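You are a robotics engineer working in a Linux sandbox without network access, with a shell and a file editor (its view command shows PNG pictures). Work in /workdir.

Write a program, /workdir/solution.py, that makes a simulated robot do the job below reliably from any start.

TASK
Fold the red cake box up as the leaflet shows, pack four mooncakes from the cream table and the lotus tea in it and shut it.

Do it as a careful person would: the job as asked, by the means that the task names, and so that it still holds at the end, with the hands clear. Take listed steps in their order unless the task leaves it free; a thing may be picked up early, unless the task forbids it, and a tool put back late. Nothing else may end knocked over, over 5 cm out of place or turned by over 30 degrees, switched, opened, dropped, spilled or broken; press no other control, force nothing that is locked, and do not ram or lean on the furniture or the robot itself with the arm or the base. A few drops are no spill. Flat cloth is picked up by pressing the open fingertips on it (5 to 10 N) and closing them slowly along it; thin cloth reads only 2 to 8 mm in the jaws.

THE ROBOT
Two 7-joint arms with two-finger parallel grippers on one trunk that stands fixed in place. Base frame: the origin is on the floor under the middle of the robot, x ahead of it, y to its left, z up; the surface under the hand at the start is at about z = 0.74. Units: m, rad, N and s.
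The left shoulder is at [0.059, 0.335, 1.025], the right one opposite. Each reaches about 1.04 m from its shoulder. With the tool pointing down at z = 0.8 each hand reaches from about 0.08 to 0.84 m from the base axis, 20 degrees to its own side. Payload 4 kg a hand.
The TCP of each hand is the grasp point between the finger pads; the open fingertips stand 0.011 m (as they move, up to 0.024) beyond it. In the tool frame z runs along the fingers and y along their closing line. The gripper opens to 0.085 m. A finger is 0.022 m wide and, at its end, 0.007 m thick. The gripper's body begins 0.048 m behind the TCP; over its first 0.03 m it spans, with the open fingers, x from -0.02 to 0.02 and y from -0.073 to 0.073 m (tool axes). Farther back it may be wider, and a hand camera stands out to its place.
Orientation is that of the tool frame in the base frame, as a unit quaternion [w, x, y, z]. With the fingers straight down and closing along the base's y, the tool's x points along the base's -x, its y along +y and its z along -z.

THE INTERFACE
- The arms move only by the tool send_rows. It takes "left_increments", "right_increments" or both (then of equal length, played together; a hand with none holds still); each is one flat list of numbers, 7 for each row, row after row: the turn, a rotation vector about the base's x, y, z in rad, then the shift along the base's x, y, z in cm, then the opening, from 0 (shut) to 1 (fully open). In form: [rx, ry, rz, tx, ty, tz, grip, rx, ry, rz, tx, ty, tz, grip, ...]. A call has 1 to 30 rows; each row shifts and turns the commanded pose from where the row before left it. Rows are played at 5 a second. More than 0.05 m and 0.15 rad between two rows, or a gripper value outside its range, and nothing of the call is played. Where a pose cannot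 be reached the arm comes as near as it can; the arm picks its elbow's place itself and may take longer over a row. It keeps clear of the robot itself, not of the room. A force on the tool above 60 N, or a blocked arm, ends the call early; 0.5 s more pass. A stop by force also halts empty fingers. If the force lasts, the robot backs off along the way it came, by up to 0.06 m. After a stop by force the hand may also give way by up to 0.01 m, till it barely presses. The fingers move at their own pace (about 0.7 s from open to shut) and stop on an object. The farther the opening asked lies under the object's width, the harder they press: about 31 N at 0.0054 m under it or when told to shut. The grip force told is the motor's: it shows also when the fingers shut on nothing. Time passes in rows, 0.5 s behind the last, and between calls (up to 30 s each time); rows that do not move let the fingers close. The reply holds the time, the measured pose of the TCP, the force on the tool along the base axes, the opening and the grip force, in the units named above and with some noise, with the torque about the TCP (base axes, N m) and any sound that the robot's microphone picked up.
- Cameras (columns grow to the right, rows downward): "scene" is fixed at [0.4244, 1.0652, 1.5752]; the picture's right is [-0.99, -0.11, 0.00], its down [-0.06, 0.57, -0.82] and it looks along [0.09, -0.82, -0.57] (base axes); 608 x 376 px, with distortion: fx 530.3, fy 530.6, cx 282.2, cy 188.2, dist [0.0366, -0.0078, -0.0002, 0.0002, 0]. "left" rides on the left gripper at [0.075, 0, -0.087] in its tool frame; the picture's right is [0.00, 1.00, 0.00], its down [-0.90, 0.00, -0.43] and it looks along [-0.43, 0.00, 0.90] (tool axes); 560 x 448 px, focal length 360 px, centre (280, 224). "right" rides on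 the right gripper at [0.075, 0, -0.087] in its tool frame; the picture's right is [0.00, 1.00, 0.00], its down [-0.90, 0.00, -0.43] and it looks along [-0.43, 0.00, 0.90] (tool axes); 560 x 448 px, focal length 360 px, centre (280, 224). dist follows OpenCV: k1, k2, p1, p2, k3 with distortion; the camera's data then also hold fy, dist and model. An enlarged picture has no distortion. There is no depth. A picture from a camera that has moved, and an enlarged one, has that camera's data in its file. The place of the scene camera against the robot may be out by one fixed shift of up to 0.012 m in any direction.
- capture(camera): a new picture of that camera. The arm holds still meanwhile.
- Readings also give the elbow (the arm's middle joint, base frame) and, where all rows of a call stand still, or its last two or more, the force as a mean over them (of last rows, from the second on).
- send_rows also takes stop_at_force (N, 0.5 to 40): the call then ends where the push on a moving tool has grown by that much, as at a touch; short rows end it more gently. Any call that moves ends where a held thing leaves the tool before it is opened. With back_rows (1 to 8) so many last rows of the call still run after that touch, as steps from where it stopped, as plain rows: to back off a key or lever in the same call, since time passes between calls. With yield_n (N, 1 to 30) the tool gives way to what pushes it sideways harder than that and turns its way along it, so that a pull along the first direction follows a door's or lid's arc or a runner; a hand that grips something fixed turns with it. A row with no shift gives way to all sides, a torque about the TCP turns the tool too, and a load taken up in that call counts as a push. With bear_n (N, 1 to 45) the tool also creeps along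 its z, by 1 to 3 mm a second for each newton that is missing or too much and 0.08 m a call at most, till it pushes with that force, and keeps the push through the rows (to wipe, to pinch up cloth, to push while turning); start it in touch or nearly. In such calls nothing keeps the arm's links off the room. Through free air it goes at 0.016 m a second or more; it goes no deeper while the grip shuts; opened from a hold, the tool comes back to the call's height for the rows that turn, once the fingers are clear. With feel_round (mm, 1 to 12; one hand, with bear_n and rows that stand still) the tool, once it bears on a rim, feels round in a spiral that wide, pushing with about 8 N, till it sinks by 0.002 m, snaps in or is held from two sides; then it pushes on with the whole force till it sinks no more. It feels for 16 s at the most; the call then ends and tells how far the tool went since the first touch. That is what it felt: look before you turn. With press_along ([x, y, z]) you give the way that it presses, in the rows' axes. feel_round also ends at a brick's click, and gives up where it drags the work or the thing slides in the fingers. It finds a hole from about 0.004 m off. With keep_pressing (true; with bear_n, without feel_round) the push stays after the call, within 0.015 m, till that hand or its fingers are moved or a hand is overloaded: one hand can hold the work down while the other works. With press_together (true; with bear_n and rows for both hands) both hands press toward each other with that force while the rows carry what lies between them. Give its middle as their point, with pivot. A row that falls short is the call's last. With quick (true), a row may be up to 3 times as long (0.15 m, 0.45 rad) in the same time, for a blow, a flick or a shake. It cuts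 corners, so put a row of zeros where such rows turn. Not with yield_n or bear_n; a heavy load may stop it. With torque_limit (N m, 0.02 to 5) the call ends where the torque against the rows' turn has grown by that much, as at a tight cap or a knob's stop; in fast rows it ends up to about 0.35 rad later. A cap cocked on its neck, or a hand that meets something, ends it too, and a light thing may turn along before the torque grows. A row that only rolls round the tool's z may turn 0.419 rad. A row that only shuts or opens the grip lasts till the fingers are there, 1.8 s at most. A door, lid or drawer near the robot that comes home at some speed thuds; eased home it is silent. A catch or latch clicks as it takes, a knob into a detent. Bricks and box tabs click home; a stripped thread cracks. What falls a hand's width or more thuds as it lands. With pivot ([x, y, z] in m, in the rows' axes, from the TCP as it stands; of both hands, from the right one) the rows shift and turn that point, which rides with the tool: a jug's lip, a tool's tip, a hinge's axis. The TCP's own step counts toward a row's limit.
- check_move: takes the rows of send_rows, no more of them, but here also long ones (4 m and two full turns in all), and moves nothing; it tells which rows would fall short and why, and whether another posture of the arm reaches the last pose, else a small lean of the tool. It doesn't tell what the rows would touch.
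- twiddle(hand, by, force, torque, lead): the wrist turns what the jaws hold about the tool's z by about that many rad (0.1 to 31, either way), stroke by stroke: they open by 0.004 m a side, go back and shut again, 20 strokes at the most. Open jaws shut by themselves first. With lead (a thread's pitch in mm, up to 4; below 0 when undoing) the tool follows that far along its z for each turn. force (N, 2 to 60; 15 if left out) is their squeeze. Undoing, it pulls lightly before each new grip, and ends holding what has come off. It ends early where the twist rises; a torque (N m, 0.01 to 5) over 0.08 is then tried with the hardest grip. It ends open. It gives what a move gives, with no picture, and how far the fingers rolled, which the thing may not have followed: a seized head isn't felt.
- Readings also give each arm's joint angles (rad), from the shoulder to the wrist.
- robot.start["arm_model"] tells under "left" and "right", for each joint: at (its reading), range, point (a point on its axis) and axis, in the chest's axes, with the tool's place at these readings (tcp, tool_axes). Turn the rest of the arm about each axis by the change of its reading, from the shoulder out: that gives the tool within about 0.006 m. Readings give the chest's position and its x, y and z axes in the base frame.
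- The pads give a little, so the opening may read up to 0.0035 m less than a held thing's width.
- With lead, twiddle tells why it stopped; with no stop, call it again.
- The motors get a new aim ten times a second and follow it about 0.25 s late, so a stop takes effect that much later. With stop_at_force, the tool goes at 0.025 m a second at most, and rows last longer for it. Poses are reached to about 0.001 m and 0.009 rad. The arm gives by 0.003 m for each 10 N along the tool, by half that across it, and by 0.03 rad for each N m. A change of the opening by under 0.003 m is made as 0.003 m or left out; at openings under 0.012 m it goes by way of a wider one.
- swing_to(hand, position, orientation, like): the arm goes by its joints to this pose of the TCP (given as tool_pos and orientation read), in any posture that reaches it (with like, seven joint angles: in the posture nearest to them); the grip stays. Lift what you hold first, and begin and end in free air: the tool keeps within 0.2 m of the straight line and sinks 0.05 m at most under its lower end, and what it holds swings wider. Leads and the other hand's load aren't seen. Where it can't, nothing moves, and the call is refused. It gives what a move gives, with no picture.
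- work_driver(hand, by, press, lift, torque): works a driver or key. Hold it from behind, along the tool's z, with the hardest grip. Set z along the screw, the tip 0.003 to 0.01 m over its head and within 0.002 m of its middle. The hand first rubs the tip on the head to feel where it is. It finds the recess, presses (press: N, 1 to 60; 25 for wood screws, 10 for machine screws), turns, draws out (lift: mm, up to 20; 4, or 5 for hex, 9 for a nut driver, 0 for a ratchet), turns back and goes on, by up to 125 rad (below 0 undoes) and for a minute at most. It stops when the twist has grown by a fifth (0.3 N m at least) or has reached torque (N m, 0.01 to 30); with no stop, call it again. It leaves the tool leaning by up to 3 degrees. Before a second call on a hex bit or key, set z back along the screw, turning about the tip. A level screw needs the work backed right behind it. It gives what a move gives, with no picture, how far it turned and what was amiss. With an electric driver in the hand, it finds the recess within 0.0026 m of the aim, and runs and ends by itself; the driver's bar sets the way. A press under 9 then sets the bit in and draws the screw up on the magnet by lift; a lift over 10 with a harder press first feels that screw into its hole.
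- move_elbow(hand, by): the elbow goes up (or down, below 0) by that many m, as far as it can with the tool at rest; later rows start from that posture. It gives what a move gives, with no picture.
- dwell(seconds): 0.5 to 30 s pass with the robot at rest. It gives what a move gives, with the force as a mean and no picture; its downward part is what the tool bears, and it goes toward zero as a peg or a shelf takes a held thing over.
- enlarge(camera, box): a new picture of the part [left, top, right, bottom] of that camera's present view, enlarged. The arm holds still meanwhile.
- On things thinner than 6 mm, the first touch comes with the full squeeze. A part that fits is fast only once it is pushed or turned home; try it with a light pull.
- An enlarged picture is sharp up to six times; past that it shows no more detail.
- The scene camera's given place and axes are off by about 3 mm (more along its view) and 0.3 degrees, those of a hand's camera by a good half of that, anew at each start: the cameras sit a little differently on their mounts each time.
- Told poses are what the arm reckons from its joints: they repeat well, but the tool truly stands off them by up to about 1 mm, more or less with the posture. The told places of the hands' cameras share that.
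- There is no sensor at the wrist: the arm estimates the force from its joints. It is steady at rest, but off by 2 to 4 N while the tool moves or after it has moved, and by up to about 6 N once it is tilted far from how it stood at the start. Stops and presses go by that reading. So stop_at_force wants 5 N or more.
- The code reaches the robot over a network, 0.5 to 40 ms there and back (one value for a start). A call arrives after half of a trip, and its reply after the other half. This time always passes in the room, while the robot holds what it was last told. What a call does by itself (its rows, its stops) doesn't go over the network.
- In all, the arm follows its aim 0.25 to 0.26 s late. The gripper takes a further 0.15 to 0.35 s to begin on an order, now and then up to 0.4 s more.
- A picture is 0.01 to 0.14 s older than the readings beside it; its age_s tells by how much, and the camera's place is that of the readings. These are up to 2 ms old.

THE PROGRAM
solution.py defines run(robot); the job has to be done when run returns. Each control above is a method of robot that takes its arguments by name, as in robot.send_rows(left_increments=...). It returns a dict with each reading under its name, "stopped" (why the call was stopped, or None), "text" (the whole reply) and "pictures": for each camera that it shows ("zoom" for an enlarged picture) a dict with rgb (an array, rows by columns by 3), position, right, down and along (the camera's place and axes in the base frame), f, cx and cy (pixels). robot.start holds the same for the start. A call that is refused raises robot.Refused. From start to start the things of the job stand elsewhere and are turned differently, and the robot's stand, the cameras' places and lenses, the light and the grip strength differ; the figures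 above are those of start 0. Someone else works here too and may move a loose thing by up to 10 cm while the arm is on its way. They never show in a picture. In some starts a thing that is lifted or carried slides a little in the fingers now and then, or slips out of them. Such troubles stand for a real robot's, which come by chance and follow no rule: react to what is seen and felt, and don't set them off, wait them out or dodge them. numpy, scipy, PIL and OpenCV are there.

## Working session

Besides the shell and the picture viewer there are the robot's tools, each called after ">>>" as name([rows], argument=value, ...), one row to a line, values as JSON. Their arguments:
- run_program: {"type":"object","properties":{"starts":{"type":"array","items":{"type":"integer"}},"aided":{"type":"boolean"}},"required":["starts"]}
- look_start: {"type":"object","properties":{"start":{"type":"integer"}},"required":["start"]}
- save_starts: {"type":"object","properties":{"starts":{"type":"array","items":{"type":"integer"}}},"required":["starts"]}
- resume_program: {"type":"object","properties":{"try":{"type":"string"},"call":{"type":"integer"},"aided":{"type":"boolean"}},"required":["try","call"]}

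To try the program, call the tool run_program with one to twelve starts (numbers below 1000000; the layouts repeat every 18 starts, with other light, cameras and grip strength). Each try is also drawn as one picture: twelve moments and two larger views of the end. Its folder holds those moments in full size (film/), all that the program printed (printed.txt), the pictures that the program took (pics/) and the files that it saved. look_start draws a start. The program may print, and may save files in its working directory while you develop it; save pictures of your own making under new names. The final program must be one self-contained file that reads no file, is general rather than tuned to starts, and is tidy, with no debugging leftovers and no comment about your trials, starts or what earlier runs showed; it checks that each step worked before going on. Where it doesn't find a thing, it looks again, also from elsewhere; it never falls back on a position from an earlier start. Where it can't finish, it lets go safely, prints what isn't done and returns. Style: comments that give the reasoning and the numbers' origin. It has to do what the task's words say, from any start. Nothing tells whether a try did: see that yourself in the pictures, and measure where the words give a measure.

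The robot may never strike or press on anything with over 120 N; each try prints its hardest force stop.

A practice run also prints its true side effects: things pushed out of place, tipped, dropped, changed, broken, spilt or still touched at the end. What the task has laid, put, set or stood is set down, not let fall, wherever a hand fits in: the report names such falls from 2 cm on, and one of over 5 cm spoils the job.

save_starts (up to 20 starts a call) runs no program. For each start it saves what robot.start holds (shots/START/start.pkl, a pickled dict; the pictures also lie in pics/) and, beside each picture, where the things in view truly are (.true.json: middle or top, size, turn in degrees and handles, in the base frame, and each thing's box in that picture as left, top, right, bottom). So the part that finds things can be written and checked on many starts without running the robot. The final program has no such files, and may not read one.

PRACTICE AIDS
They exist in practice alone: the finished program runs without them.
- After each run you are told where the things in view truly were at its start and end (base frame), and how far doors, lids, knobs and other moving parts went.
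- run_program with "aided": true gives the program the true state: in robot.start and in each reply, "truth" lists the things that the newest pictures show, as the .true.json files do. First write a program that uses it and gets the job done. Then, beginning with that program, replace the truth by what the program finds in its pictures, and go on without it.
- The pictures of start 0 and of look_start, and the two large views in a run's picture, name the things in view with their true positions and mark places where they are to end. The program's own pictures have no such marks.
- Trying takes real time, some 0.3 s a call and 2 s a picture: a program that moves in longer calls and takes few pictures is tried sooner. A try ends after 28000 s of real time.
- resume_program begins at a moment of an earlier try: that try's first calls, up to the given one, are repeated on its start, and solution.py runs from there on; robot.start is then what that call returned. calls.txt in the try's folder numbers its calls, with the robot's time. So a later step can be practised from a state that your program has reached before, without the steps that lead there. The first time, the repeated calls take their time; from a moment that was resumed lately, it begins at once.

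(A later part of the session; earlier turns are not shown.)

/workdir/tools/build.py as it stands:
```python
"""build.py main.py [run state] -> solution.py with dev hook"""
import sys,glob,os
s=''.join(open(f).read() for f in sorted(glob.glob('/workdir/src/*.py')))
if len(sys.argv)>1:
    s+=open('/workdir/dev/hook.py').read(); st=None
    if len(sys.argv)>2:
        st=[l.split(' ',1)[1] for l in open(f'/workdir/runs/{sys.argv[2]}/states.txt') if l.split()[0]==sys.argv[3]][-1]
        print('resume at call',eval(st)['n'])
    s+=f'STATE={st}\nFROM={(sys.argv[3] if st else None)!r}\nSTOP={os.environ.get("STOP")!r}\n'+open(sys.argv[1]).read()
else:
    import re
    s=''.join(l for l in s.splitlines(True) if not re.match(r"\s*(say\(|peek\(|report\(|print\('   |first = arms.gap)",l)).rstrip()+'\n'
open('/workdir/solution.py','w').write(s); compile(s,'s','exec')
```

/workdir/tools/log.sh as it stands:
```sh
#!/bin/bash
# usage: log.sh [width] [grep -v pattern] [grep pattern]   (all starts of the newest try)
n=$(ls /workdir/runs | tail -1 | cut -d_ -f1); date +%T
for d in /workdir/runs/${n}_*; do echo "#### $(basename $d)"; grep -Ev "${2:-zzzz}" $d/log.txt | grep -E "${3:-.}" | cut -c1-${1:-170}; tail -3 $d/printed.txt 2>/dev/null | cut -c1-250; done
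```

View /workdir/runs/089_start429/film.png

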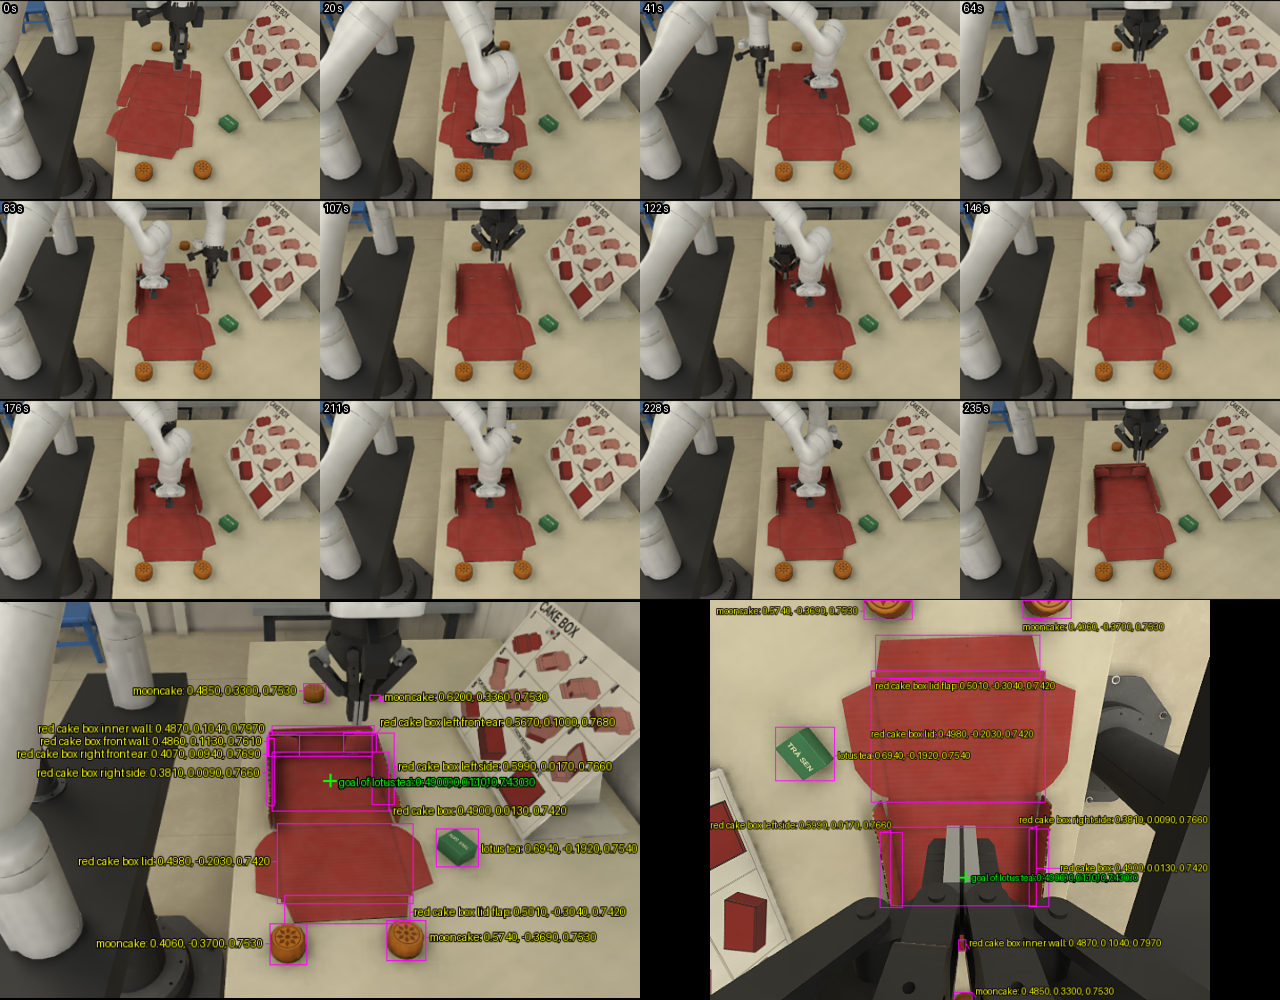

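```bash
cd /workdir; STOP=loose python3 tools/build.py dev/leave.py; tail -20 solution.py | cut -c1-160
```

```text
    arms=job.arms; view=job.view(hand); column,row=view.pixels(arms.frame.to_base(arms.tip(hand))).astype(int)
    print('   jawcam',kind,column,row,'%.2f'%view.tinge[kind][row-20:row+20,column-20:column+20].mean())
    return _in_jaws(job,hand,kind)
STATE=None
FROM=None
STOP='loose'
def run(robot):
    job=Job(Proxy(robot)); a=job.arms
    job.robot.capture(camera='scene'); job.robot.capture(camera='right'); b=job.robot.T['red cake box']
    a.frame=Frame(b['centre'][0]*1000,b['centre'][1]*1000,wrap(b['yaw']-180)); job.edge=a.frame.place[0]-180
    for h in HANDS: job.white[h]=None
    job.angles.update({"near side":85,"far side":85,"near front ear":90,"far front ear":90})
    a.take_aim('right',-270,0); a.take_aim('left',180,0); job.pinned=('right',a.frame.to_base(a.tip('right')))
    say(job,'start'); peek(job)
    if STOP=='loose':
        a.move('right',moved(a.now('right'),z=45),pose(ASIDE[:3],-270,ASIDE[4:6])); a.travel({'right':ASIDE}); job.pinned=None
        say(job,'aside')
    job.attempt(leave_front); say(job,'left'); peek(job)
    job.angles.update({"wall top": 33, "inner wall": 35})
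    job.look({"front wall": (-5, 95), "near side": (70, 95), "far side": (70, 95)}); say(job,'watch'); peek(job)
```

>>> resume_program(try="088_start429", call=121, aided=true)

```text
start 429: the program ran to its end; ended at 253 s after 18 calls; force stops 0; side effects: none; picture: runs/090_start429/film.png
truly, at the start (base frame, m): red cake box middle [0.485, 0.026, 0.741], turned 167.0 degrees; mooncake middle [0.574, -0.369, 0.753], turned -9.0 degrees; red cake box inside top [0.484, 0.024, 0.743], turned 167.0 degrees; mooncake middle [0.485, 0.33, 0.753], turned -94.0 degrees; mooncake middle [0.62, 0.336, 0.753], turned -96.0 degrees; mooncake middle [0.406, -0.37, 0.753], turned -49.0 degrees; lotus tea middle [0.694, -0.192, 0.754], turned 121.0 degrees; red cake box inner wall middle [0.522, 0.186, 0.741], turned to -0.0 degrees (shut 90.0, open 0.0); red cake box wall top middle [0.516, 0.16, 0.741], turned to -0.0 degrees (shut 90.0, open 0.0); red cake box front wall middle [0.51, 0.133, 0.741], turned to -0.0 degrees (shut 90.0, open 0.0); red cake box right front ear middle [0.383, 0.165, 0.741], turned to -0.0 degrees (shut 90.0, open 0.0); red cake box left lid wing middle [0.552, -0.216, 0.741], turned to 0.0 degrees (shut 90.0, open 0.0); red cake box lid middle [0.435, -0.185, 0.741], turned to 0.0 degrees (shut 90.0, open 0.0); red cake box lid flap middle [0.412, -0.283, 0.741], turned to 0.0 degrees (shut 90.0, open 0.0); red cake box left front ear middle [0.637, 0.105, 0.741], turned to -0.0 degrees (shut 90.0, open 0.0); red cake box back wall middle [0.459, -0.082, 0.741], turned to -0.0 degrees (shut 90.0, open 0.0)
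truly, at the end (base frame, m): red cake box middle [0.496, 0.041, 0.741], turned -176.0 degrees; mooncake middle [0.574, -0.369, 0.753], turned -9.0 degrees; red cake box inside top [0.496, 0.039, 0.743], turned -176.0 degrees; mooncake middle [0.485, 0.33, 0.753], turned -94.0 degrees; mooncake middle [0.62, 0.336, 0.753], turned -96.0 degrees; mooncake middle [0.406, -0.37, 0.753], turned -49.0 degrees; lotus tea middle [0.694, -0.192, 0.754], turned 121.0 degrees; red cake box wall top middle [0.49, 0.124, 0.79], turned to 75.0 degrees (shut 90.0, open 0.0); red cake box inner wall middle [0.491, 0.121, 0.768], turned to 103.8 degrees (shut 90.0, open 0.0); red cake box front wall middle [0.49, 0.128, 0.766], turned to 89.6 degrees (shut 90.0, open 0.0); red cake box left side middle [0.603, 0.048, 0.766], turned to 88.6 degrees (shut 90.0, open 0.0); red cake box lid flap middle [0.517, -0.276, 0.742], turned to 0.0 degrees (shut 90.0, open 0.0); red cake box right side middle [0.389, 0.034, 0.766], turned to 88.6 degrees (shut 90.0, open 0.0); red cake box lid middle [0.51, -0.175, 0.742], turned to -0.1 degrees (shut 90.0, open 0.0); red cake box right lid wing middle [0.39, -0.186, 0.742], turned to 0.0 degrees (shut 90.0, open 0.0); red cake box right back ear middle [0.394, -0.076, 0.765], turned to -5.7 degrees (shut 90.0, open 0.0)
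truly, parts that move: red cake box inner wall turns from 90 (shut) to 0 (open) degrees: -0 at the start, -0 to 109.5 on the way, 103.8 at the end; red cake box wall top turns from 90 (shut) to 0 (open) degrees: -0 at the start, -0 to 75 on the way, 75 at the end; red cake box front wall turns from 90 (shut) to 0 (open) degrees: -0 at the start, -0 to 90 on the way, 89.6 at the end; red cake box right front ear turns from 90 (shut) to 0 (open) degrees: -0 at the start, -0 to 89.6 on the way, 89.6 at the end; red cake box left lid wing turns from 90 (shut) to 0 (open) degrees: 0 at the start, 0 to 0 on the way, 0 at the end; red cake box lid turns from 90 (shut) to 0 (open) degrees: 0 at the start, -0.2 to 0 on the way, -0.1 at the end; red cake box lid flap turns from 90 (shut) to 0 (open) degrees: 0 at the start, 0 to 0 on the way, 0 at the end; red cake box left front ear turns from 90 (shut) to 0 (open) degrees: -0 at the start, -0 to 89.6 on the way, 89.6 at the end
```

```bash
cd /workdir; tools/log.sh 260; cat runs/090_start429/calls.txt | tail -22; cat runs/090_start429/printed.txt | tail -20 | cut -c1-300
```

```text
01:13:07
#### 090_start429
  start   #2 l [49.4 81.7 26.9] F[ -1.7 -26.2  22.7] g13.7/30 r [  2.3 -46.2   6.8] F[ 3.5  5.6 34.5] g0.0/20
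   peek #3 [0. 0.] (0, 0) fw=89 wt=75 iw=96 bw=0 l=-0 fs=89 ffe=90 fbe=-7 ns=89 nfe=90 nbe=-6
   off [('right', array([ -6.1,  -4.4, -21.8]))]
  aside   #6 l [ 52.8 100.4  26. ] F[ 0.6 -4.9 26.4] g9.4/30 r [-70.6 -90.3 110. ] F[ 0.7  0.2 -0.1] g0.0/25
  left    #11 l [ 51.  125.9  91.7] F[ 1.  -1.6 -0.6] g29.3/0 r [-68.8 -50.7   2.3] F[ 0.9  2.  22.1] g0.0/20
   peek #12 [-1. 28.] (4, 0) fw=90 wt=75 iw=104 bw=0 fs=89 ffe=90 ns=89 nw=0 nbe=-6
   off [('left', array([ -1.9,  23.1, -18.7]))]
look #17 t=252 p6 [495.   38.8   4.2] err[-1.  -2.2  0.2] fw=94/90 (wt 75) (iw 104) fs=85/89 ns=90/89 (nbe -6)
  watch   #17 l [  6.8  68.7 296.1] F[0.5 0.7 1. ] g0.0/24 r [ -19.8 -280.7  295. ] F[ 0.7  0.3 -1.3] g0.0/24
   peek #18 [1.2 2.2] (0, 0) fw=90 wt=75 iw=104 l=-0 f=0 fs=89 ns=89 nw=0 nbe=-6
118 224.1 s send_rows
119 225.2 s send_rows
120 226.3 s send_rows
121 227.4 s send_rows
122 227.5 s capture
123 227.5 s capture
124 227.5 s capture
125 229.8 s send_rows
126 233.9 s send_rows
127 234.8 s send_rows
128 235.9 s send_rows
129 240.7 s send_rows
130 242.0 s send_rows
131 242.7 s send_rows
132 245.5 s send_rows
133 245.5 s capture
134 247.0 s send_rows
135 251.7 s send_rows
136 252.4 s send_rows
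137 252.4 s capture
138 252.4 s capture
139 253.3 s capture
```

View /workdir/runs/090_start429/film.png

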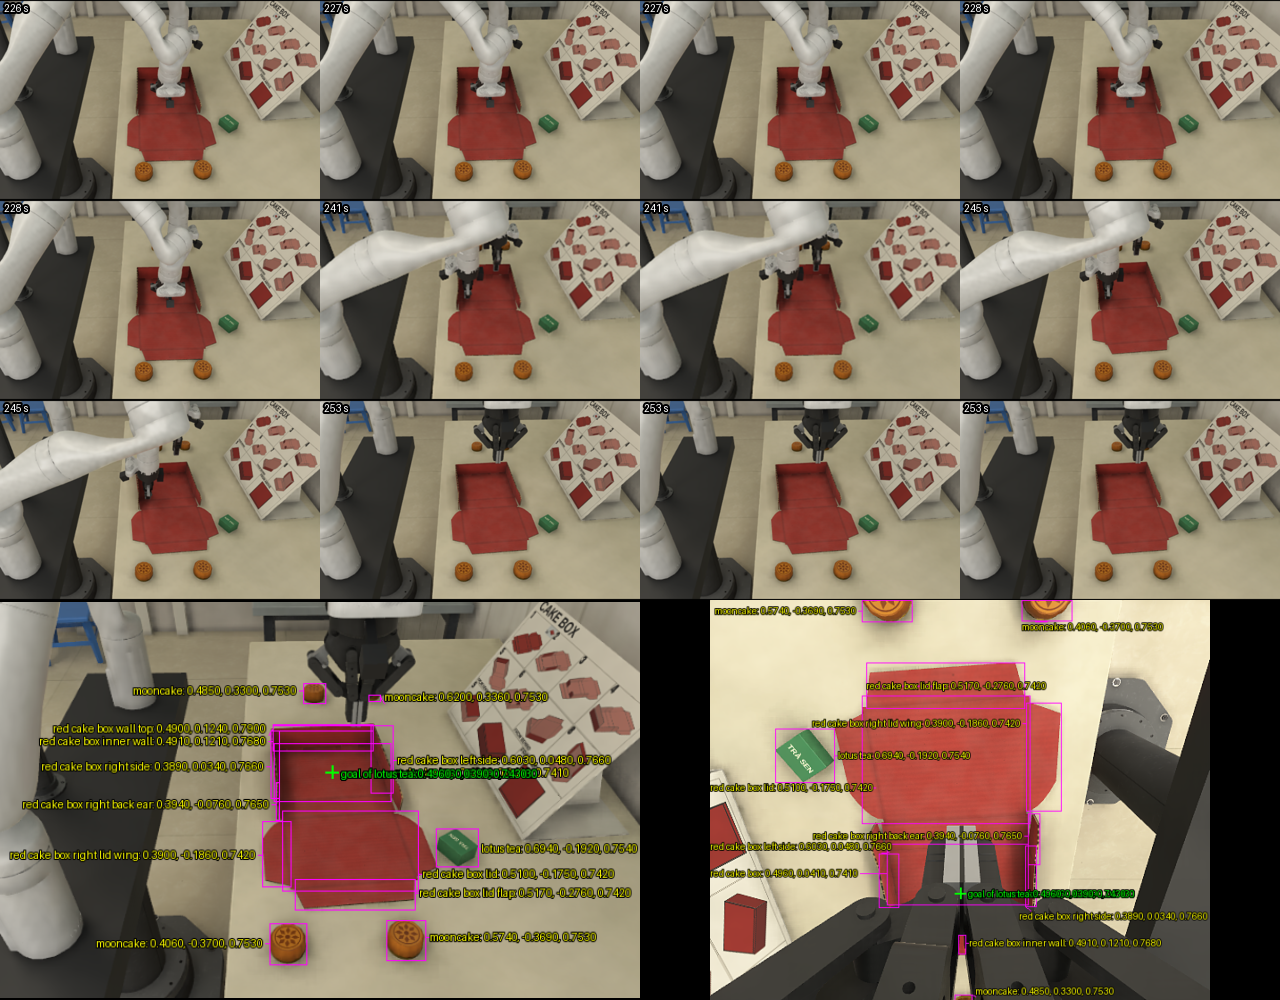

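```bash
cd /workdir; python3 tools/build.py; python3 tools/names.py; awk 'length>100' solution.py; wc solution.py; cp solution.py dev/final_e.py; rm -rf dev/src_091; cp -r src dev/src_091; md5sum solution.py; diff dev/final_d.py solution.py; cat src/10_base.py src/20_card.py | head -400
```

```text
undefined set()
unused {'run', '_', '__init__'}
 1643 10243 77478 solution.py
57e3fe920c8b3f29ed528d31ce92f70b  solution.py
1096a1097
> ASIDE = pose((-70, -90, 110), 0, (0, -10))     # where that hand can turn, well away from the first
1150,1151c1151
<     # The right hand turns its narrow side to the left one, and does so well away from it.
<     aside = pose((-70, -90, 110), 0, (0, -10))
---
>     # The right hand turns its narrow side to the left one.
1153,1154c1153,1154
<               pose(aside[:3], -270, (0, -10)))
<     arms.travel({"right": aside})
---
>               pose(ASIDE[:3], -270, ASIDE[4:6]))
>     arms.travel({"right": ASIDE})
1180c1180,1192
<     arms.move("right", moved(top, z=40), moved(top, y=-110, z=50), aside)
---
>     arms.move("right", moved(top, z=40), moved(top, y=-110, z=50), ASIDE)
> 
> 
> def leave_front(job):
>     """Where a step broke off astride the front wall, the sprung card clings even to open jaws and
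>     would go up with them. So the box is held down till they are over the unrolled strip's 100."""
>     arms = job.arms
>     if not job.pinned:
>         lifted = arms.eased("right")
>         arms.move("right", lifted, moved(lifted, z=ASIDE[2] - lifted[2]), ASIDE)
>         arms.press("right", fingertip((ASIDE[0], -55, CARD), 0, ASIDE[4:6]), 22)
>     free = moved(arms.eased("left"), gap=min(arms.gap("left") + 20, OPEN))
>     arms.move("left", *[free] * 4, moved(free, z=110 - free[2]), step=15)
1189c1201,1203
<         job.attempt(crease_front if wall < 30 else roll_front if wall < 80 else lock_front)
---
>         step = crease_front if wall < 30 else roll_front if wall < 80 else lock_front
>         if not job.attempt(step) and job.arms.tip("left")[2] < 60:
>             job.attempt(leave_front)
"""Fold the red cake box, pack four mooncakes and the lotus tea, and shut it.

Lengths are in mm, angles in degrees, forces in N. Most poses are given in the box's frame: the
origin lies on the table under the middle of the box's floor, +Y points to the front wall, -Y to
the lid and +X to the "far" side wall. The blank is first slid round till these axes are the
robot's, so that each hand always meets each crease in the same way.
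"""
import re
from collections import namedtuple

import cv2
import numpy as np
from scipy.spatial.transform import Rotation

TABLE = 740.0                                  # height of the table top, from the task's text
HANDS = ("left", "right")
SIDE = {"left": 1, "right": -1}                # on which side of the robot (+-y) a hand belongs
OTHER = {"left": "right", "right": "left"}
UP = np.array([0.0, 0.0, 1.0])


class Trouble(Exception):
    """A step did not go as it should; the message says how."""


def vec(*values):
    return np.array(values, float)


def sin(degrees):
    return np.sin(np.radians(degrees))


def cos(degrees):
    return np.cos(np.radians(degrees))


def bearing(v):
    return np.degrees(np.arctan2(v[1], v[0]))


def wrap(degrees):
    return (degrees + 180) % 360 - 180


def turn(axis, degrees):
    return Rotation.from_rotvec(np.radians(degrees) * np.asarray(axis, float)).as_matrix()


def spin(degrees):
    """Rotation about the vertical."""
    c, s = cos(degrees), sin(degrees)
    return np.array([[c, -s, 0], [s, c, 0], [0, 0, 1]])


class Frame:
    """A place on the table and a heading, against the robot's base."""

    def __init__(self, x=0.0, y=0.0, heading=0.0):
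        self.place = vec(x, y, heading)
        self.origin, self.heading, self.axes = vec(x, y, TABLE), heading, spin(heading)

    def to_base(self, points):
        return np.asarray(points, float) @ self.axes.T + self.origin

    def from_base(self, points):
        return (np.asarray(points, float) - self.origin) @ self.axes


# ------------------------------------------------------------------------------------------------
# The card. All its measures are taken from pictures of the flat blank.

CARD = 3.0                    # thickness; each crease turns about the middle of it
HALF_X, HALF_Y = 106.5, 86.5  # from the middle of the floor to its creases
WALL = 48.0                   # crease to crease, front and back wall
WALL_TOP = 6.8                # the strip between the front wall and the inner wall
LID = 163.0

# A panel hangs on its parent by a crease through `hinge` and extends `length` along `out`. Its
# outline is in (along the crease, out from it) and begins and ends on the crease.
Panel = namedtuple("Panel", "parent hinge out length outline")


def panel(parent, hinge, out, outline):
    outline = np.array(outline, float)
    return Panel(parent, vec(*hinge, CARD / 2), vec(*out, 0), outline[:, 1].max(), outline)


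def both_ways(half):
    return half + [(-s, d) for s, d in half[::-1]]


def make_panels():
    panels = {
        "front wall": panel("floor", (0, HALF_Y), (0, 1), both_ways([(108, 0), (108, WALL)])),
        "wall top": panel("front wall", (0, HALF_Y + WALL), (0, 1),
                          both_ways([(104, 0), (104, WALL_TOP)])),
        "inner wall": panel("wall top", (0, HALF_Y + WALL + WALL_TOP), (0, 1),
                            both_ways([(103.5, 0), (101, 45.2)])),
        "back wall": panel("floor", (0, -HALF_Y), (0, -1), both_ways([(108, 0), (108, WALL)])),
        "lid": panel("back wall", (0, -HALF_Y - WALL), (0, -1), both_ways([(102, 0), (102, LID)])),
        "flap": panel("lid", (0, -HALF_Y - WALL - LID), (0, -1), both_ways([(97.5, 0), (86, 40)])),
    }
    wing = [(3.5, 0), (6, 8), (11, 15), (20, 24), (34, 33), (51, 40.5), (141, 40.5), (156, 0)]
    for name, sx in (("far", 1), ("near", -1)):
        panels[name + " side"] = panel("floor", (sx * HALF_X, 0), (sx, 0),
                                       both_ways([(84.5, 0), (84.5, 47)]))
        panels[name + " wing"] = panel("lid", (sx * 102, -HALF_Y - WALL), (sx, 0),
                                       [(sx * s, d) for s, d in wing])
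        for end, sy, length in (("front", 1, 59.5), ("back", -1, 54.5)):
            ear = [(2.5, 0), (2.5, length), (35.5, length), (45.5, length - 20), (45.5, 0)]
            panels[f"{name} {end} ear"] = panel(name + " side", (sx * HALF_X, sy * 83), (0, sy),
                                                [(sx * sy * s, d) for s, d in ear])
    return panels


PANELS = make_panels()
FLOOR = np.array([(HALF_X, HALF_Y), (HALF_X, -HALF_Y), (-HALF_X, -HALF_Y), (-HALF_X, HALF_Y)])


def card_shape(angles):
    """Middle surface and inner normal of each panel, in the box's frame, with the creases folded
    by `angles`."""
    placed = {"floor": (np.eye(3), np.zeros(3))}
    shape = {"floor": (np.c_[FLOOR, np.full(4, CARD / 2)], UP)}
    for name, p in PANELS.items():
        along = np.cross(p.out, UP)
        fold = turn(along, angles.get(name, 0))
        axes, shift = placed[p.parent]
        axes, shift = placed[name] = axes @ fold, shift + axes @ (p.hinge - fold @ p.hinge)
        flat = p.hinge + np.outer(p.outline[:, 0], along) + np.outer(p.outline[:, 1], p.out)
        shape[name] = flat @ axes.T + shift, axes[:, 2]
    return shape
```

```bash
cd /workdir; n=$(grep -n "^# Packing" solution.py | head -1 | cut -d: -f1); echo $n; sed -n "$((n-1)),\$p" solution.py
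```

```text
1299
# ------------------------------------------------------------------------------------------------
# Packing.

# The places keep 10 from each other and from where wings and flap come down; the tea's has more
# room. At the back the jaws close along Y and at the front along X, for there the open fingers fit.
# The back is filled first, and from the near side, so that no cake is carried over another.
Slot = namedtuple("Slot", "kind at axis room")
SLOTS = [Slot("cake", vec(-58, -30), 0, 12), Slot("cake", vec(0, -5), 0, 12),
         Slot("cake", vec(-54, 38), 90, 12), Slot("cake", vec(54, 38), 90, 12),
         Slot("tea", vec(59, -32), 0, 18)]
CAKE_WIDTH = 48.5             # as the jaws read it, above the gold cup that is 52 across and 5 high
TIP_HEIGHT = 10.0             # of the fingertips over a thing's foot, which is clear of that cup
# How far the jaws are asked under a thing's width. A cake dents from 7 N. This gives 1 to 2, which
# is enough for its weight; asked for more, the jaws may overshoot. The tea is rigid.
SQUASH = {"cake": 0.9, "tea": 2.2}
CARRY = 64                    # a carried thing's foot, 13 over the walls
LANE = 170                    # X at which a hand passes between the lid and the leaflet


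def slot_of(job, item):
    """The index of the slot in which the thing lies well, or None."""
    for k, slot in enumerate(SLOTS):
        if (item.kind == slot.kind and item.size == POSTURES[item.kind][0]
                and np.linalg.norm(job.local(item.at) - slot.at) < slot.room):
            return k
    return None


def choose_grip(job, hand, item):
    """The yaw at which the open fingers best fit beside the thing, and its width between them."""
    arms, at = job.arms, job.local(item.at)
    others = [job.local(o.at) for o in job.items if np.linalg.norm(o.at - item.at) > 35]
    walls = np.linspace(*FLOOR[[0, 1]], 30), np.linspace(*FLOOR[[1, 2]], 30)
    walls = np.vstack([*walls, -walls[0], -walls[1]])
    # With the camera away from the shoulder the hand can lean toward it without tilting the jaws.
    best = 180 * SIDE[hand] + bearing(item.at - SHOULDER[hand][:2]) - arms.frame.heading
    if item.kind == "tea":
        grips = [(best + wrap(item.heading - arms.frame.heading + 90 * k - best),
                  item.size[1 - k % 2]) for k in range(4)]
    else:
        grips = [(best + a, CAKE_WIDTH) for a in range(-90, 91, 15)]

    def merit(grip):
        yaw, width = grip
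        fingers = np.array([at + (spin(yaw) @ (x, y * (width / 2 + 20), 0))[:2]
                            for x in (-FINGER, 0, FINGER) for y in (-1, 1)])
        room = min([np.linalg.norm(fingers[:, None] - walls, axis=2).min() - 8]
                   + [np.linalg.norm(fingers - other, axis=1).min() - 30 for other in others])
        return min(room, 8) - 0.05 * abs(yaw - best) - 100 * (abs(yaw + arms.frame.heading) > 280)
    return max(grips, key=merit)


def by_pads(at, height, yaw, pitch, gap):
    """The pose with the pads over `at`, their lowest corners at this height, and the hand leaning
    by `pitch` away from its camera. They touch a thing about 8 behind the tips."""
    return pose((*at, height + 8 * cos(pitch) + FINGER * sin(pitch)), yaw, pitch * ray(yaw), gap,
                by=(0, 0, -8))


def plan_grip(job, hand, item, slot):
    """Place, yaw, pitch and width of the grip. The thing is set down with the pitch that it was
    taken with, so that it stands level, so that pitch has to reach both places."""
    yaw, width = choose_grip(job, hand, item)
    at = job.local(item.at)
    for pitch in np.arange(np.interp(at[0], (170, 230), (0, 12)), 26, 2):      # off the leaflet
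        ends = [job.arms.to_base(by_pads(p, TIP_HEIGHT, a, pitch, width))
                for p, a in ((at, yaw), (slot.at, (180 + slot.axis) * SIDE[hand]))]
        if all(np.abs(within_reach(hand, p) - p).max() < 2 for p in ends):
            break
    return at, yaw, pitch, width


def close_in(job, hand, item, slot):
    """Brings the open jaws just over the thing, and returns it as seen from there. Someone may
    shift it while the hand comes, so it has to be seen twice in one place. What has been shifted
    out of view, or is lost in glare, is looked for from higher up."""
    arms, height = job.arms, 120
    for _ in range(8):
        at, yaw, pitch, width = plan_grip(job, hand, item, slot)
        over = by_pads(at, height, yaw, pitch, width + 26)
        now = arms.now(hand)
        if now[2] > 250:
            # The other hand makes room, for the arms could meet over the box.
            arms.travel({hand: moved(over, z=now[2] - over[2] - 50),
                         OTHER[hand]: moved(WATCH[OTHER[hand]], y=-130 * SIDE[hand])})
        elif np.linalg.norm(now[:2] - over[:2]) > 15:
            arms.move(hand, *[moved(p, z=max(CARRY - p[2], 0)) for p in (now, over)])
        arms.move(hand, over)
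        job.items = [o for o in job.items if o is not item]
        seen = [o for o in job.note_items(job.view(hand)) if o.kind == item.kind
                and np.linalg.norm(o.at - item.at) < (130 if slot_of(job, o) is None else 35)]
        if not seen and height == 210:
            break
        if not seen:
            height = 210
            continue
        before, item = item, min(seen, key=lambda o: np.linalg.norm(o.at - item.at))
        turned = item.kind == "tea" and abs(sin(item.heading - before.heading)) > sin(15)
        if height != 120 and np.linalg.norm(item.at - before.at) < 6 and not turned:
            return item
        height = job.floor_at(item.at) + item.size[2] + 8
    raise Trouble(f"the {item.kind} is not where it was seen")


def take(job, hand, item, slot):
    """Grips the thing. Returns it as last seen, the hand's yaw and pitch, and the opening."""
    arms = job.arms
    item = close_in(job, hand, item, slot)
    at, yaw, pitch, width = plan_grip(job, hand, item, slot)
    low = by_pads(at, job.floor_at(item.at) + TIP_HEIGHT, yaw, pitch, width + 26)
    above = moved(low, z=item.size[2] - 2)
    arms.move(hand, above)
    arms.move(hand, low, stop_at_force=6)
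    # A fluted cake is narrower some ways round, so the jaws feel their way to it. They make no
    # steps under 3, so each closing starts from wider.
    for gap in width - SQUASH[item.kind] - 0.4 * np.arange(6):
        arms.move(hand, *[moved(low, gap=width + 8)] * 2)
        arms.move(hand, *[moved(low, gap=gap)] * 2)
        arms.wait(0.5)
        squeezes = []
        for _ in range(2):
            arms.wait(0.5)
            squeezes.append(arms.squeeze(hand))
        if np.mean(squeezes) > 0.6:
            job.items = [o for o in job.items if o is not item]
            return item, yaw, pitch, gap
    arms.move(hand, low, low, low, above)
    raise Trouble(f"the jaws missed the {item.kind}")


def in_jaws(job, hand, kind):
    """A light grip may hardly be felt. Then the camera tells if the thing is between the pads."""
    arms = job.arms
    if arms.squeeze(hand) > 0.8:
        return True
    view = job.view(hand)
    column, row = view.pixels(arms.frame.to_base(arms.tip(hand))).astype(int)
    # A held thing colours half of this patch or more.
    return view.tinge[kind][row - 20:row + 20, column - 20:column + 20].mean() > 0.3


def fetch(job, item, slot):
    arms = job.arms
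    hand = "left" if job.local(item.at)[1] > 0 else "right"
    item, yaw, pitch, gap = take(job, hand, item, slot)
    at, place_yaw = job.local(item.at), (180 + slot.axis) * SIDE[hand]

    def aloft(at, yaw, pitch):
        return by_pads(at, CARRY + TIP_HEIGHT, yaw, pitch, gap)

    def set_down(at, floor, yaw):
        """A thing that has slid down in the fingers lands early, so the hand feels for it."""
        down = by_pads(at, floor + TIP_HEIGHT, yaw, pitch, gap)
        try:
            arms.move(hand, moved(down, z=35), step=18)
            arms.move(hand, down, stop_at_force=8)
        finally:
            free = moved(arms.now(hand), gap=gap + 9)
            arms.move(hand, free, free, free, free, moved(free, z=70), step=25)

    way = [aloft(at, yaw, pitch)]
    if at[1] < -HALF_Y - 30:                       # round the raised lid
        way += [aloft((LANE, min(at[1], -340) if at[0] < LANE - 20 else at[1]), place_yaw, 0),
                aloft((LANE, -90), place_yaw, 0), aloft((LANE - 30, slot.at[1]), place_yaw, pitch)]
    elif at[1] > HALF_Y + 40:
        way += [aloft((slot.at[0], HALF_Y + 40), place_yaw, pitch)]
    try:
        arms.move(hand, *way, aloft(slot.at, place_yaw, pitch), step=25)
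    except Trouble:                                # the way is barred, so the thing goes back
        last = np.argmin([np.linalg.norm(p[:2] - arms.now(hand)[:2]) for p in way])
        arms.move(hand, *way[last::-1], step=25)
        set_down(at, job.floor_at(item.at), yaw)
        job.items.append(item)
        raise
    if not in_jaws(job, hand, item.kind):
        raise Trouble(f"the {item.kind} slipped out on the way")
    set_down(slot.at, CARD, place_yaw)


def next_move(job):
    """The thing to fetch next and its slot. What lies askew in the box is put right first; then
    come the cakes, those from the right hand's side for the back, and last the tea."""
    loose = [item for item in job.items if slot_of(job, item) is None]
    for item in sorted(loose, key=lambda item: (not job.floor_at(item.at), item.kind == "tea",
                                                job.local(item.at)[1])):
        free = [slot for slot in SLOTS if slot.kind == item.kind
                and all(other is item or np.linalg.norm(job.local(other.at) - slot.at) > 52
                        for other in job.items)]
        if job.floor_at(item.at):
            free.sort(key=lambda slot: np.linalg.norm(job.local(item.at) - slot.at))
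        if free:
            return item, free[0]
    return None


def search_table(job):
    """Forgets where things were seen outside the box, and looks the whole table over."""
    arms = job.arms
    job.items = [item for item in job.items if job.floor_at(item.at)]
    for x, y, lean in LOOKOUTS:
        arms.travel({hand: pose(arms.frame.from_base((x, y * SIDE[hand], TABLE + 370)),
                                -arms.frame.heading, (lean, 0)) for hand in HANDS})
        for hand in HANDS:
            job.note_items(job.view(hand))
    job.look({})


def pack(job):
    searches = 0
    for _ in range(12):
        if len({slot_of(job, item) for item in job.items} - {None}) == len(SLOTS):
            return
        move = next_move(job)
        if move:
            job.attempt(fetch, *move)
            job.look({"back wall": (10, 70)})
        elif searches < 2:
            searches += 1
            search_table(job)
        else:
            break
    raise Trouble("not all of the cakes and the tea lie in the box")


# ------------------------------------------------------------------------------------------------
# Shutting. `wall` is the back wall's angle and `lid` the lid's against the table, so that the shut
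# box has 90 and 180.

def lid_point(wall, lid, along, off):
    """In the back crease's plane: so far along the lid from its root, and so far off its middle."""
    return HINGE + WALL * ray(wall) + along * ray(lid) + off * behind(lid)


def tuck_lid(job):
    """The right hand's open fingers take back wall and lid over, one finger on each. The left hand
    stops the box from sliding, and then guides the flap in behind the front wall."""
    arms = job.arms
    back = Crease(arms, "back wall", "right", -180)
    front = Crease(arms, "front wall", "left", 180)
    gap, clear = 70, ROUND + CARD / 2
    span = gap + 2 * ROUND

    def under(wall, lid, along):
        return back.tips(lid_point(wall, lid, along, clear) + ray(-69) * span / 2, 69, gap)

    def astride(wall, lid, push):
        lower = HINGE + 41 * ray(wall) + clear * behind(wall)
        root = lid_point(wall, lid, 0, clear - 2)
        ahead = (root - lower) @ ray(lid)
        upper = root + ray(lid) * (np.sqrt(ahead ** 2 + span ** 2 - np.sum((root - lower) ** 2))
                                   - ahead)
        return back.tips((upper + lower) / 2 - (push, 0), 180 - bearing(upper - lower) % 360, gap)

    def guide(u, z, lean):
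        """The left jaws, 38 open, by their lower tip. That one is for the flap, the other for the
        lid: a right finger pressed end on curls, so it can't be trusted to bring the lid down."""
        return front.tips(vec(u, z) + ray(180 - lean) * (38 / 2 + ROUND), lean, 38)

    rest = min(job.angles["back wall"], 37) - 6
    first = under(rest, rest, 150)
    arms.travel({"left": front.tips((45, 75), 65, 0), "right": moved(first, y=-70, z=110)})
    arms.go({"left": [front.tips((u, 43), 65, 0) for u in (20, 6)],
             "right": [moved(first, y=-60), first]})
    back.move(under(38, 50, 140), under(44, 70, 125), under(50, 92, 100), step=14)
    back.move(*[astride(*p) for p in ((47, 115, 0), (65, 116, 0), (80, 118, 3), (90, 120, 5),
                                      (90, 135, 5), (90, 150, 4), (90, 163, 3))], step=8, degrees=4)
    # The lid now stands between 157 and 165 degrees. The inner finger comes down on it and sets it
    # to 162, so that the outer one meets the flap halfway up and pushes it till it hangs straight.
    front.move(front.tips((50, 50), 65, 0), guide(50, 80, 65), guide(35, 115, 18),
               guide(22, 110, 18), step=15)
    front.move(guide(22, 83, 18), step=6)
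    front.move(guide(2, 83, 18), guide(-12, 77, 23), step=5, stop_at_force=14)
    # The flap's edge passes the wall's top at 166. At 171 it is 15 inside, and the finger is down
    # on that top.
    arms.go({"left": [guide(-11, 66, 23)], "right": [astride(90, 168, 3)]}, step=3)
    arms.go({"left": [guide(-9, 57, 23)], "right": [astride(90, 175, 3)]}, step=3)
    front.move(guide(13, 60, 23), step=6)
    arms.go({"left": [guide(12, 25, 38)], "right": [astride(90, 182, 3)]}, step=5)
    arms.wait(HOLD)
    front.move(guide(16, 65, 38), step=10)
    back.move(*[astride(90, lid, -3) for lid in (180, 176, 170)],
              moved(astride(90, 170, -3), y=-20, z=60), step=8)


def press_lid(job):
    """Once the flap is in, a fingertip on the lid's front edge brings it flush with the walls."""
    spot = pose((0, HALF_Y - 24, WALL + CARD), 180, (0, 35), by=(0, -ROUND, 0))
    job.arms.travel({"left": moved(spot, y=15, z=50)})
    job.arms.move("left", moved(spot, z=35), moved(spot, z=-2), step=6, stop_at_force=15)
    job.arms.wait(HOLD)
    job.arms.move("left", moved(spot, z=30), step=8)


def lid_angle(job):
    """How far the lid has come over. From above a last gap would not show, so the hands look at
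    the box from both ends, low down."""
    job.angles["lid"] = 60
    job.look({"back wall": (20, 92), "lid": (0, 92)})
    if job.angles["back wall"] + job.angles["lid"] > 120:
        job.arms.travel({hand: pose((0, 200 * SIDE[hand], 200), 270 * SIDE[hand],
                                    (0, 45 * SIDE[hand])) for hand in HANDS})
        fit, frame = CardFit([job.view(hand) for hand in HANDS]), job.arms.frame
        for _ in range(3):
            for name, low in (("lid", 30), ("back wall", 60)):
                job.angles[name] = fit.angle(frame, job.angles, name, low, 92)
            frame = fit.place(frame, job.angles, 4)
    return job.angles["back wall"] + job.angles["lid"]


def shut(job):
    angle = 0
    for _ in range(5):
        job.attempt(tuck_lid if angle < 171 else press_lid)
        angle = lid_angle(job)
        if angle > 177:                            # the pictures tell it to a degree or two
            return
        job.look({})
    raise Trouble("the lid does not stay shut")


# ------------------------------------------------------------------------------------------------

# The folds follow the order of the leaflet's pictures.
STEPS = [("laying the blank out", lay_out),
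         ("side walls", fold_sides),
         ("front ears", lambda job: fold_ears(job, "front")),
         ("front wall", fold_front),
         ("back ears", lambda job: fold_ears(job, "back")),
         ("back wall", fold_back_wall),
         ("wings and flap", fold_lid_flaps),
         ("raising the lid", raise_back),
         ("packing", pack),
         ("shutting", shut)]


def run(robot):
    job = Job(robot)
    for k, (_, step) in enumerate(STEPS):
        try:
            step(job)
        except Trouble as trouble:
            print(f"Giving up, as {trouble}. Not done: {', '.join(name for name, _ in STEPS[k:])}.")
            break
    else:
        print("The box is folded, packed and shut.")
    job.attempt(Job.stand_back)
```

>>> run_program(starts=[526,527,532,535,538,539,537,522,524,530,533,536], aided=false)

```text
start 526: the program ran to its end; ended at 797 s after 431 calls; force stops 0; side effects: none; picture: runs/091_start526/film.png
truly, at the start (base frame, m): red cake box middle [0.594, 0.081, 0.741], turned 148.0 degrees; mooncake middle [0.439, 0.343, 0.753], turned -73.0 degrees; red cake box inside top [0.594, 0.079, 0.743], turned 148.0 degrees; mooncake middle [0.855, -0.206, 0.753], turned -147.0 degrees; mooncake middle [0.713, -0.195, 0.753], turned 132.0 degrees; mooncake middle [0.71, 0.327, 0.753], turned -102.0 degrees; lotus tea middle [0.822, -0.33, 0.754], turned 105.0 degrees; red cake box right front ear middle [0.544, 0.246, 0.741], turned to -0.0 degrees (shut 90.0, open 0.0); red cake box right side middle [0.484, 0.151, 0.741], turned to 0.0 degrees (shut 90.0, open 0.0); red cake box front wall middle [0.654, 0.174, 0.741], turned to -0.0 degrees (shut 90.0, open 0.0); red cake box wall top middle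 [0.668, 0.197, 0.741], turned to -0.0 degrees (shut 90.0, open 0.0); red cake box right back ear middle [0.425, 0.057, 0.741], turned to 0.0 degrees (shut 90.0, open 0.0); red cake box inner wall middle [0.683, 0.22, 0.741], turned to -0.0 degrees (shut 90.0, open 0.0); red cake box back wall middle [0.535, -0.013, 0.741], turned to -0.0 degrees (shut 90.0, open 0.0); red cake box right lid wing middle [0.375, -0.04, 0.741], turned to 0.0 degrees (shut 90.0, open 0.0); red cake box left front ear middle [0.765, 0.106, 0.741], turned to -0.0 degrees (shut 90.0, open 0.0)
truly, at the end (base frame, m): red cake box middle [0.569, 0.128, 0.741], turned 176.0 degrees; red cake box wall top middle [0.574, 0.211, 0.79], turned to 90.4 degrees (shut 90.0, open 0.0); red cake box lid middle [0.569, 0.123, 0.786], turned to 92.1 degrees (shut 90.0, open 0.0); red cake box front wall middle [0.575, 0.215, 0.766], turned to 89.4 degrees (shut 90.0, open 0.0); red cake box inner wall middle [0.574, 0.208, 0.766], turned to 88.7 degrees (shut 90.0, open 0.0); red cake box right lid wing middle [0.466, 0.132, 0.768], turned to 88.2 degrees (shut 90.0, open 0.0); red cake box right side middle [0.462, 0.135, 0.766], turned to 89.4 degrees (shut 90.0, open 0.0); red cake box left side middle [0.675, 0.121, 0.766], turned to 89.4 degrees (shut 90.0, open 0.0); red cake box back wall middle [0.563, 0.042, 0.766], turned to 90.1 degrees (shut 90.0, open 0.0); box leaflet middle [0.918, 0.073, 0.873], turned -78.0 degrees
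truly, parts that move: red cake box right front ear turns from 90 (shut) to 0 (open) degrees: -0 at the start, -17.5 to 152.3 on the way, 89.6 at the end; red cake box right side turns from 90 (shut) to 0 (open) degrees: 0 at the start, 0 to 142.4 on the way, 89.4 at the end; red cake box front wall turns from 90 (shut) to 0 (open) degrees: -0 at the start, -0 to 93.6 on the way, 89.4 at the end; red cake box wall top turns from 90 (shut) to 0 (open) degrees: -0 at the start, -0.2 to 97.3 on the way, 90.4 at the end; red cake box right back ear turns from 90 (shut) to 0 (open) degrees: 0 at the start, -17.4 to 160.4 on the way, 89.6 at the end; red cake box inner wall turns from 90 (shut) to 0 (open) degrees: -0 at the start, -0.1 to 109.2 on the way, 88.7 at the end; red cake box back wall turns from 90 (shut) to 0 (open) degrees: -0 at the start, -1.5 to 90.6 on the way, 90.1 at the end; red cake box right lid wing turns from 90 (shut) to 0 (open) degrees: 0 at the start, 0 to 160 on the way, 88.2 at the end
Trouble in fetch: the tea slipped out on the way
The box is folded, packed and shut.

start 527: the program ran to its end; ended at 704 s after 389 calls; force stops 0; side effects: none; picture: runs/091_start527/film.png
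truly, at the start (base frame, m): red cake box middle [0.583, 0.047, 0.741], turned 175.0 degrees; mooncake middle [0.509, -0.358, 0.753], turned -35.0 degrees; red cake box inside top [0.583, 0.045, 0.743], turned 175.0 degrees; mooncake middle [0.573, 0.379, 0.753], turned -97.0 degrees; mooncake middle [0.701, 0.313, 0.753], turned -80.0 degrees; mooncake middle [0.656, -0.351, 0.753], turned -80.0 degrees; lotus tea middle [0.747, -0.263, 0.754], turned 105.0 degrees; red cake box lid middle [0.565, -0.169, 0.741], turned to 0.0 degrees (shut 90.0, open 0.0); red cake box right lid wing middle [0.444, -0.162, 0.741], turned to 0.0 degrees (shut 90.0, open 0.0); red cake box lid flap middle [0.556, -0.27, 0.741], turned to 0.0 degrees (shut 90.0, open 0.0); red cake box right front ear middle [0.462, 0.17, 0.741], turned to -0.0 degrees (shut 90.0, open 0.0); red cake box front wall middle [0.592, 0.157, 0.741], turned to -0.0 degrees (shut 90.0, open 0.0); red cake box wall top middle [0.594, 0.184, 0.741], turned to -0.0 degrees (shut 90.0, open 0.0); red cake box inner wall middle [0.597, 0.211, 0.741], turned to -0.0 degrees (shut 90.0, open 0.0); red cake box right side middle [0.453, 0.058, 0.741], turned to 0.0 degrees (shut 90.0, open 0.0); red cake box back wall middle [0.574, -0.064, 0.741], turned to -0.0 degrees (shut 90.0, open 0.0)
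truly, at the end (base frame, m): red cake box middle [0.605, 0.068, 0.741], turned 179.0 degrees; red cake box wall top middle [0.606, 0.151, 0.789], turned to 91.6 degrees (shut 90.0, open 0.0); red cake box lid middle [0.605, 0.061, 0.786], turned to 94.6 degrees (shut 90.0, open 0.0); red cake box front wall middle [0.606, 0.155, 0.766], turned to 89.4 degrees (shut 90.0, open 0.0); red cake box right lid wing middle [0.503, 0.064, 0.767], turned to 88.6 degrees (shut 90.0, open 0.0); red cake box right side middle [0.499, 0.069, 0.766], turned to 89.6 degrees (shut 90.0, open 0.0); red cake box left side middle [0.712, 0.067, 0.766], turned to 89.6 degrees (shut 90.0, open 0.0); red cake box back wall middle [0.605, -0.02, 0.766], turned to 87.7 degrees (shut 90.0, open 0.0); box leaflet middle [0.956, 0.089, 0.873], turned -102.0 degrees
truly, parts that move: red cake box lid turns from 90 (shut) to 0 (open) degrees: 0 at the start, -9.1 to 94.6 on the way, 94.6 at the end; red cake box right lid wing turns from 90 (shut) to 0 (open) degrees: 0 at the start, 0 to 161.4 on the way, 88.6 at the end; red cake box lid flap turns from 90 (shut) to 0 (open) degrees: 0 at the start, -4.3 to 117.1 on the way, 85.1 at the end; red cake box right front ear turns from 90 (shut) to 0 (open) degrees: -0 at the start, -20.5 to 150.2 on the way, 89.6 at the end; red cake box front wall turns from 90 (shut) to 0 (open) degrees: -0 at the start, -0 to 93.6 on the way, 89.4 at the end; red cake box wall top turns from 90 (shut) to 0 (open) degrees: -0 at the start, -0.2 to 96.2 on the way, 91.6 at the end; red cake box inner wall turns from 90 (shut) to 0 (open) degrees: -0 at the start, -0.2 to 109.8 on the way, 87.6 at the end; red cake box right side turns from 90 (shut) to 0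 (open) degrees: 0 at the start, 0 to 143.5 on the way, 89.6 at the end
The box is folded, packed and shut.

start 532: the program ran to its end; ended at 718 s after 392 calls; force stops 0; side effects: none; picture: runs/091_start532/film.png
truly, at the start (base frame, m): red cake box middle [0.572, 0.063, 0.741], turned -167.0 degrees; mooncake middle [0.693, 0.317, 0.753], turned -49.0 degrees; red cake box inside top [0.572, 0.061, 0.743], turned -167.0 degrees; mooncake middle [0.424, 0.387, 0.753], turned -90.0 degrees; mooncake middle [0.677, -0.285, 0.753], turned -114.0 degrees; mooncake middle [0.647, -0.401, 0.753], turned -69.0 degrees; lotus tea middle [0.849, -0.235, 0.754], turned 6.0 degrees; red cake box right lid wing middle [0.502, -0.178, 0.741], turned to 0.0 degrees (shut 90.0, open 0.0); red cake box lid middle [0.619, -0.148, 0.741], turned to 0.0 degrees (shut 90.0, open 0.0); red cake box right back ear middle [0.468, -0.073, 0.741], turned to 0.0 degrees (shut 90.0, open 0.0); red cake box lid flap middle [0.641, -0.247, 0.741], turned to 0.0 degrees (shut 90.0, open 0.0); red cake box inner wall middle [0.536, 0.224, 0.741], turned to -0.0 degrees (shut 90.0, open 0.0); red cake box wall top middle [0.541, 0.198, 0.741], turned to -0.0 degrees (shut 90.0, open 0.0); red cake box front wall middle [0.547, 0.171, 0.741], turned to -0.0 degrees (shut 90.0, open 0.0); red cake box back wall middle [0.596, -0.045, 0.741], turned to -0.0 degrees (shut 90.0, open 0.0); red cake box right front ear middle [0.42, 0.144, 0.741], turned to -0.0 degrees (shut 90.0, open 0.0)
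truly, at the end (base frame, m): red cake box middle [0.56, 0.134, 0.741], turned -180.0 degrees; red cake box wall top middle [0.559, 0.218, 0.79], turned to 85.8 degrees (shut 90.0, open 0.0); red cake box lid middle [0.56, 0.127, 0.786], turned to 94.4 degrees (shut 90.0, open 0.0); red cake box inner wall middle [0.559, 0.214, 0.766], turned to 93.3 degrees (shut 90.0, open 0.0); red cake box front wall middle [0.559, 0.221, 0.766], turned to 89.4 degrees (shut 90.0, open 0.0); red cake box right lid wing middle [0.458, 0.129, 0.767], turned to 89.5 degrees (shut 90.0, open 0.0); red cake box left side middle [0.667, 0.135, 0.766], turned to 89.6 degrees (shut 90.0, open 0.0); red cake box right side middle [0.453, 0.133, 0.766], turned to 89.6 degrees (shut 90.0, open 0.0); red cake box back wall middle [0.56, 0.047, 0.766], turned to 87.9 degrees (shut 90.0, open 0.0); box leaflet middle [0.925, 0.093, 0.873], turned -78.0 degrees
truly, parts that move: red cake box right lid wing turns from 90 (shut) to 0 (open) degrees: 0 at the start, 0 to 161.1 on the way, 89.5 at the end; red cake box lid turns from 90 (shut) to 0 (open) degrees: 0 at the start, -8.9 to 94.4 on the way, 94.4 at the end; red cake box right back ear turns from 90 (shut) to 0 (open) degrees: 0 at the start, -14.9 to 157.1 on the way, 89.4 at the end; red cake box lid flap turns from 90 (shut) to 0 (open) degrees: 0 at the start, -4.5 to 116.5 on the way, 85.4 at the end; red cake box inner wall turns from 90 (shut) to 0 (open) degrees: -0 at the start, -0 to 119.4 on the way, 93.3 at the end; red cake box wall top turns from 90 (shut) to 0 (open) degrees: -0 at the start, -0.1 to 86.1 on the way, 85.8 at the end; red cake box front wall turns from 90 (shut) to 0 (open) degrees: -0 at the start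, -0 to 96.1 on the way, 89.4 at the end; red cake box back wall turns from 90 (shut) to 0 (open) degrees: -0 at the start, -1.6 to 90.6 on the way, 87.9 at the end
The box is folded, packed and shut.

start 535: the program ran to its end; ended at 727 s after 401 calls; force stops 0; side effects: none; picture: runs/091_start535/film.png
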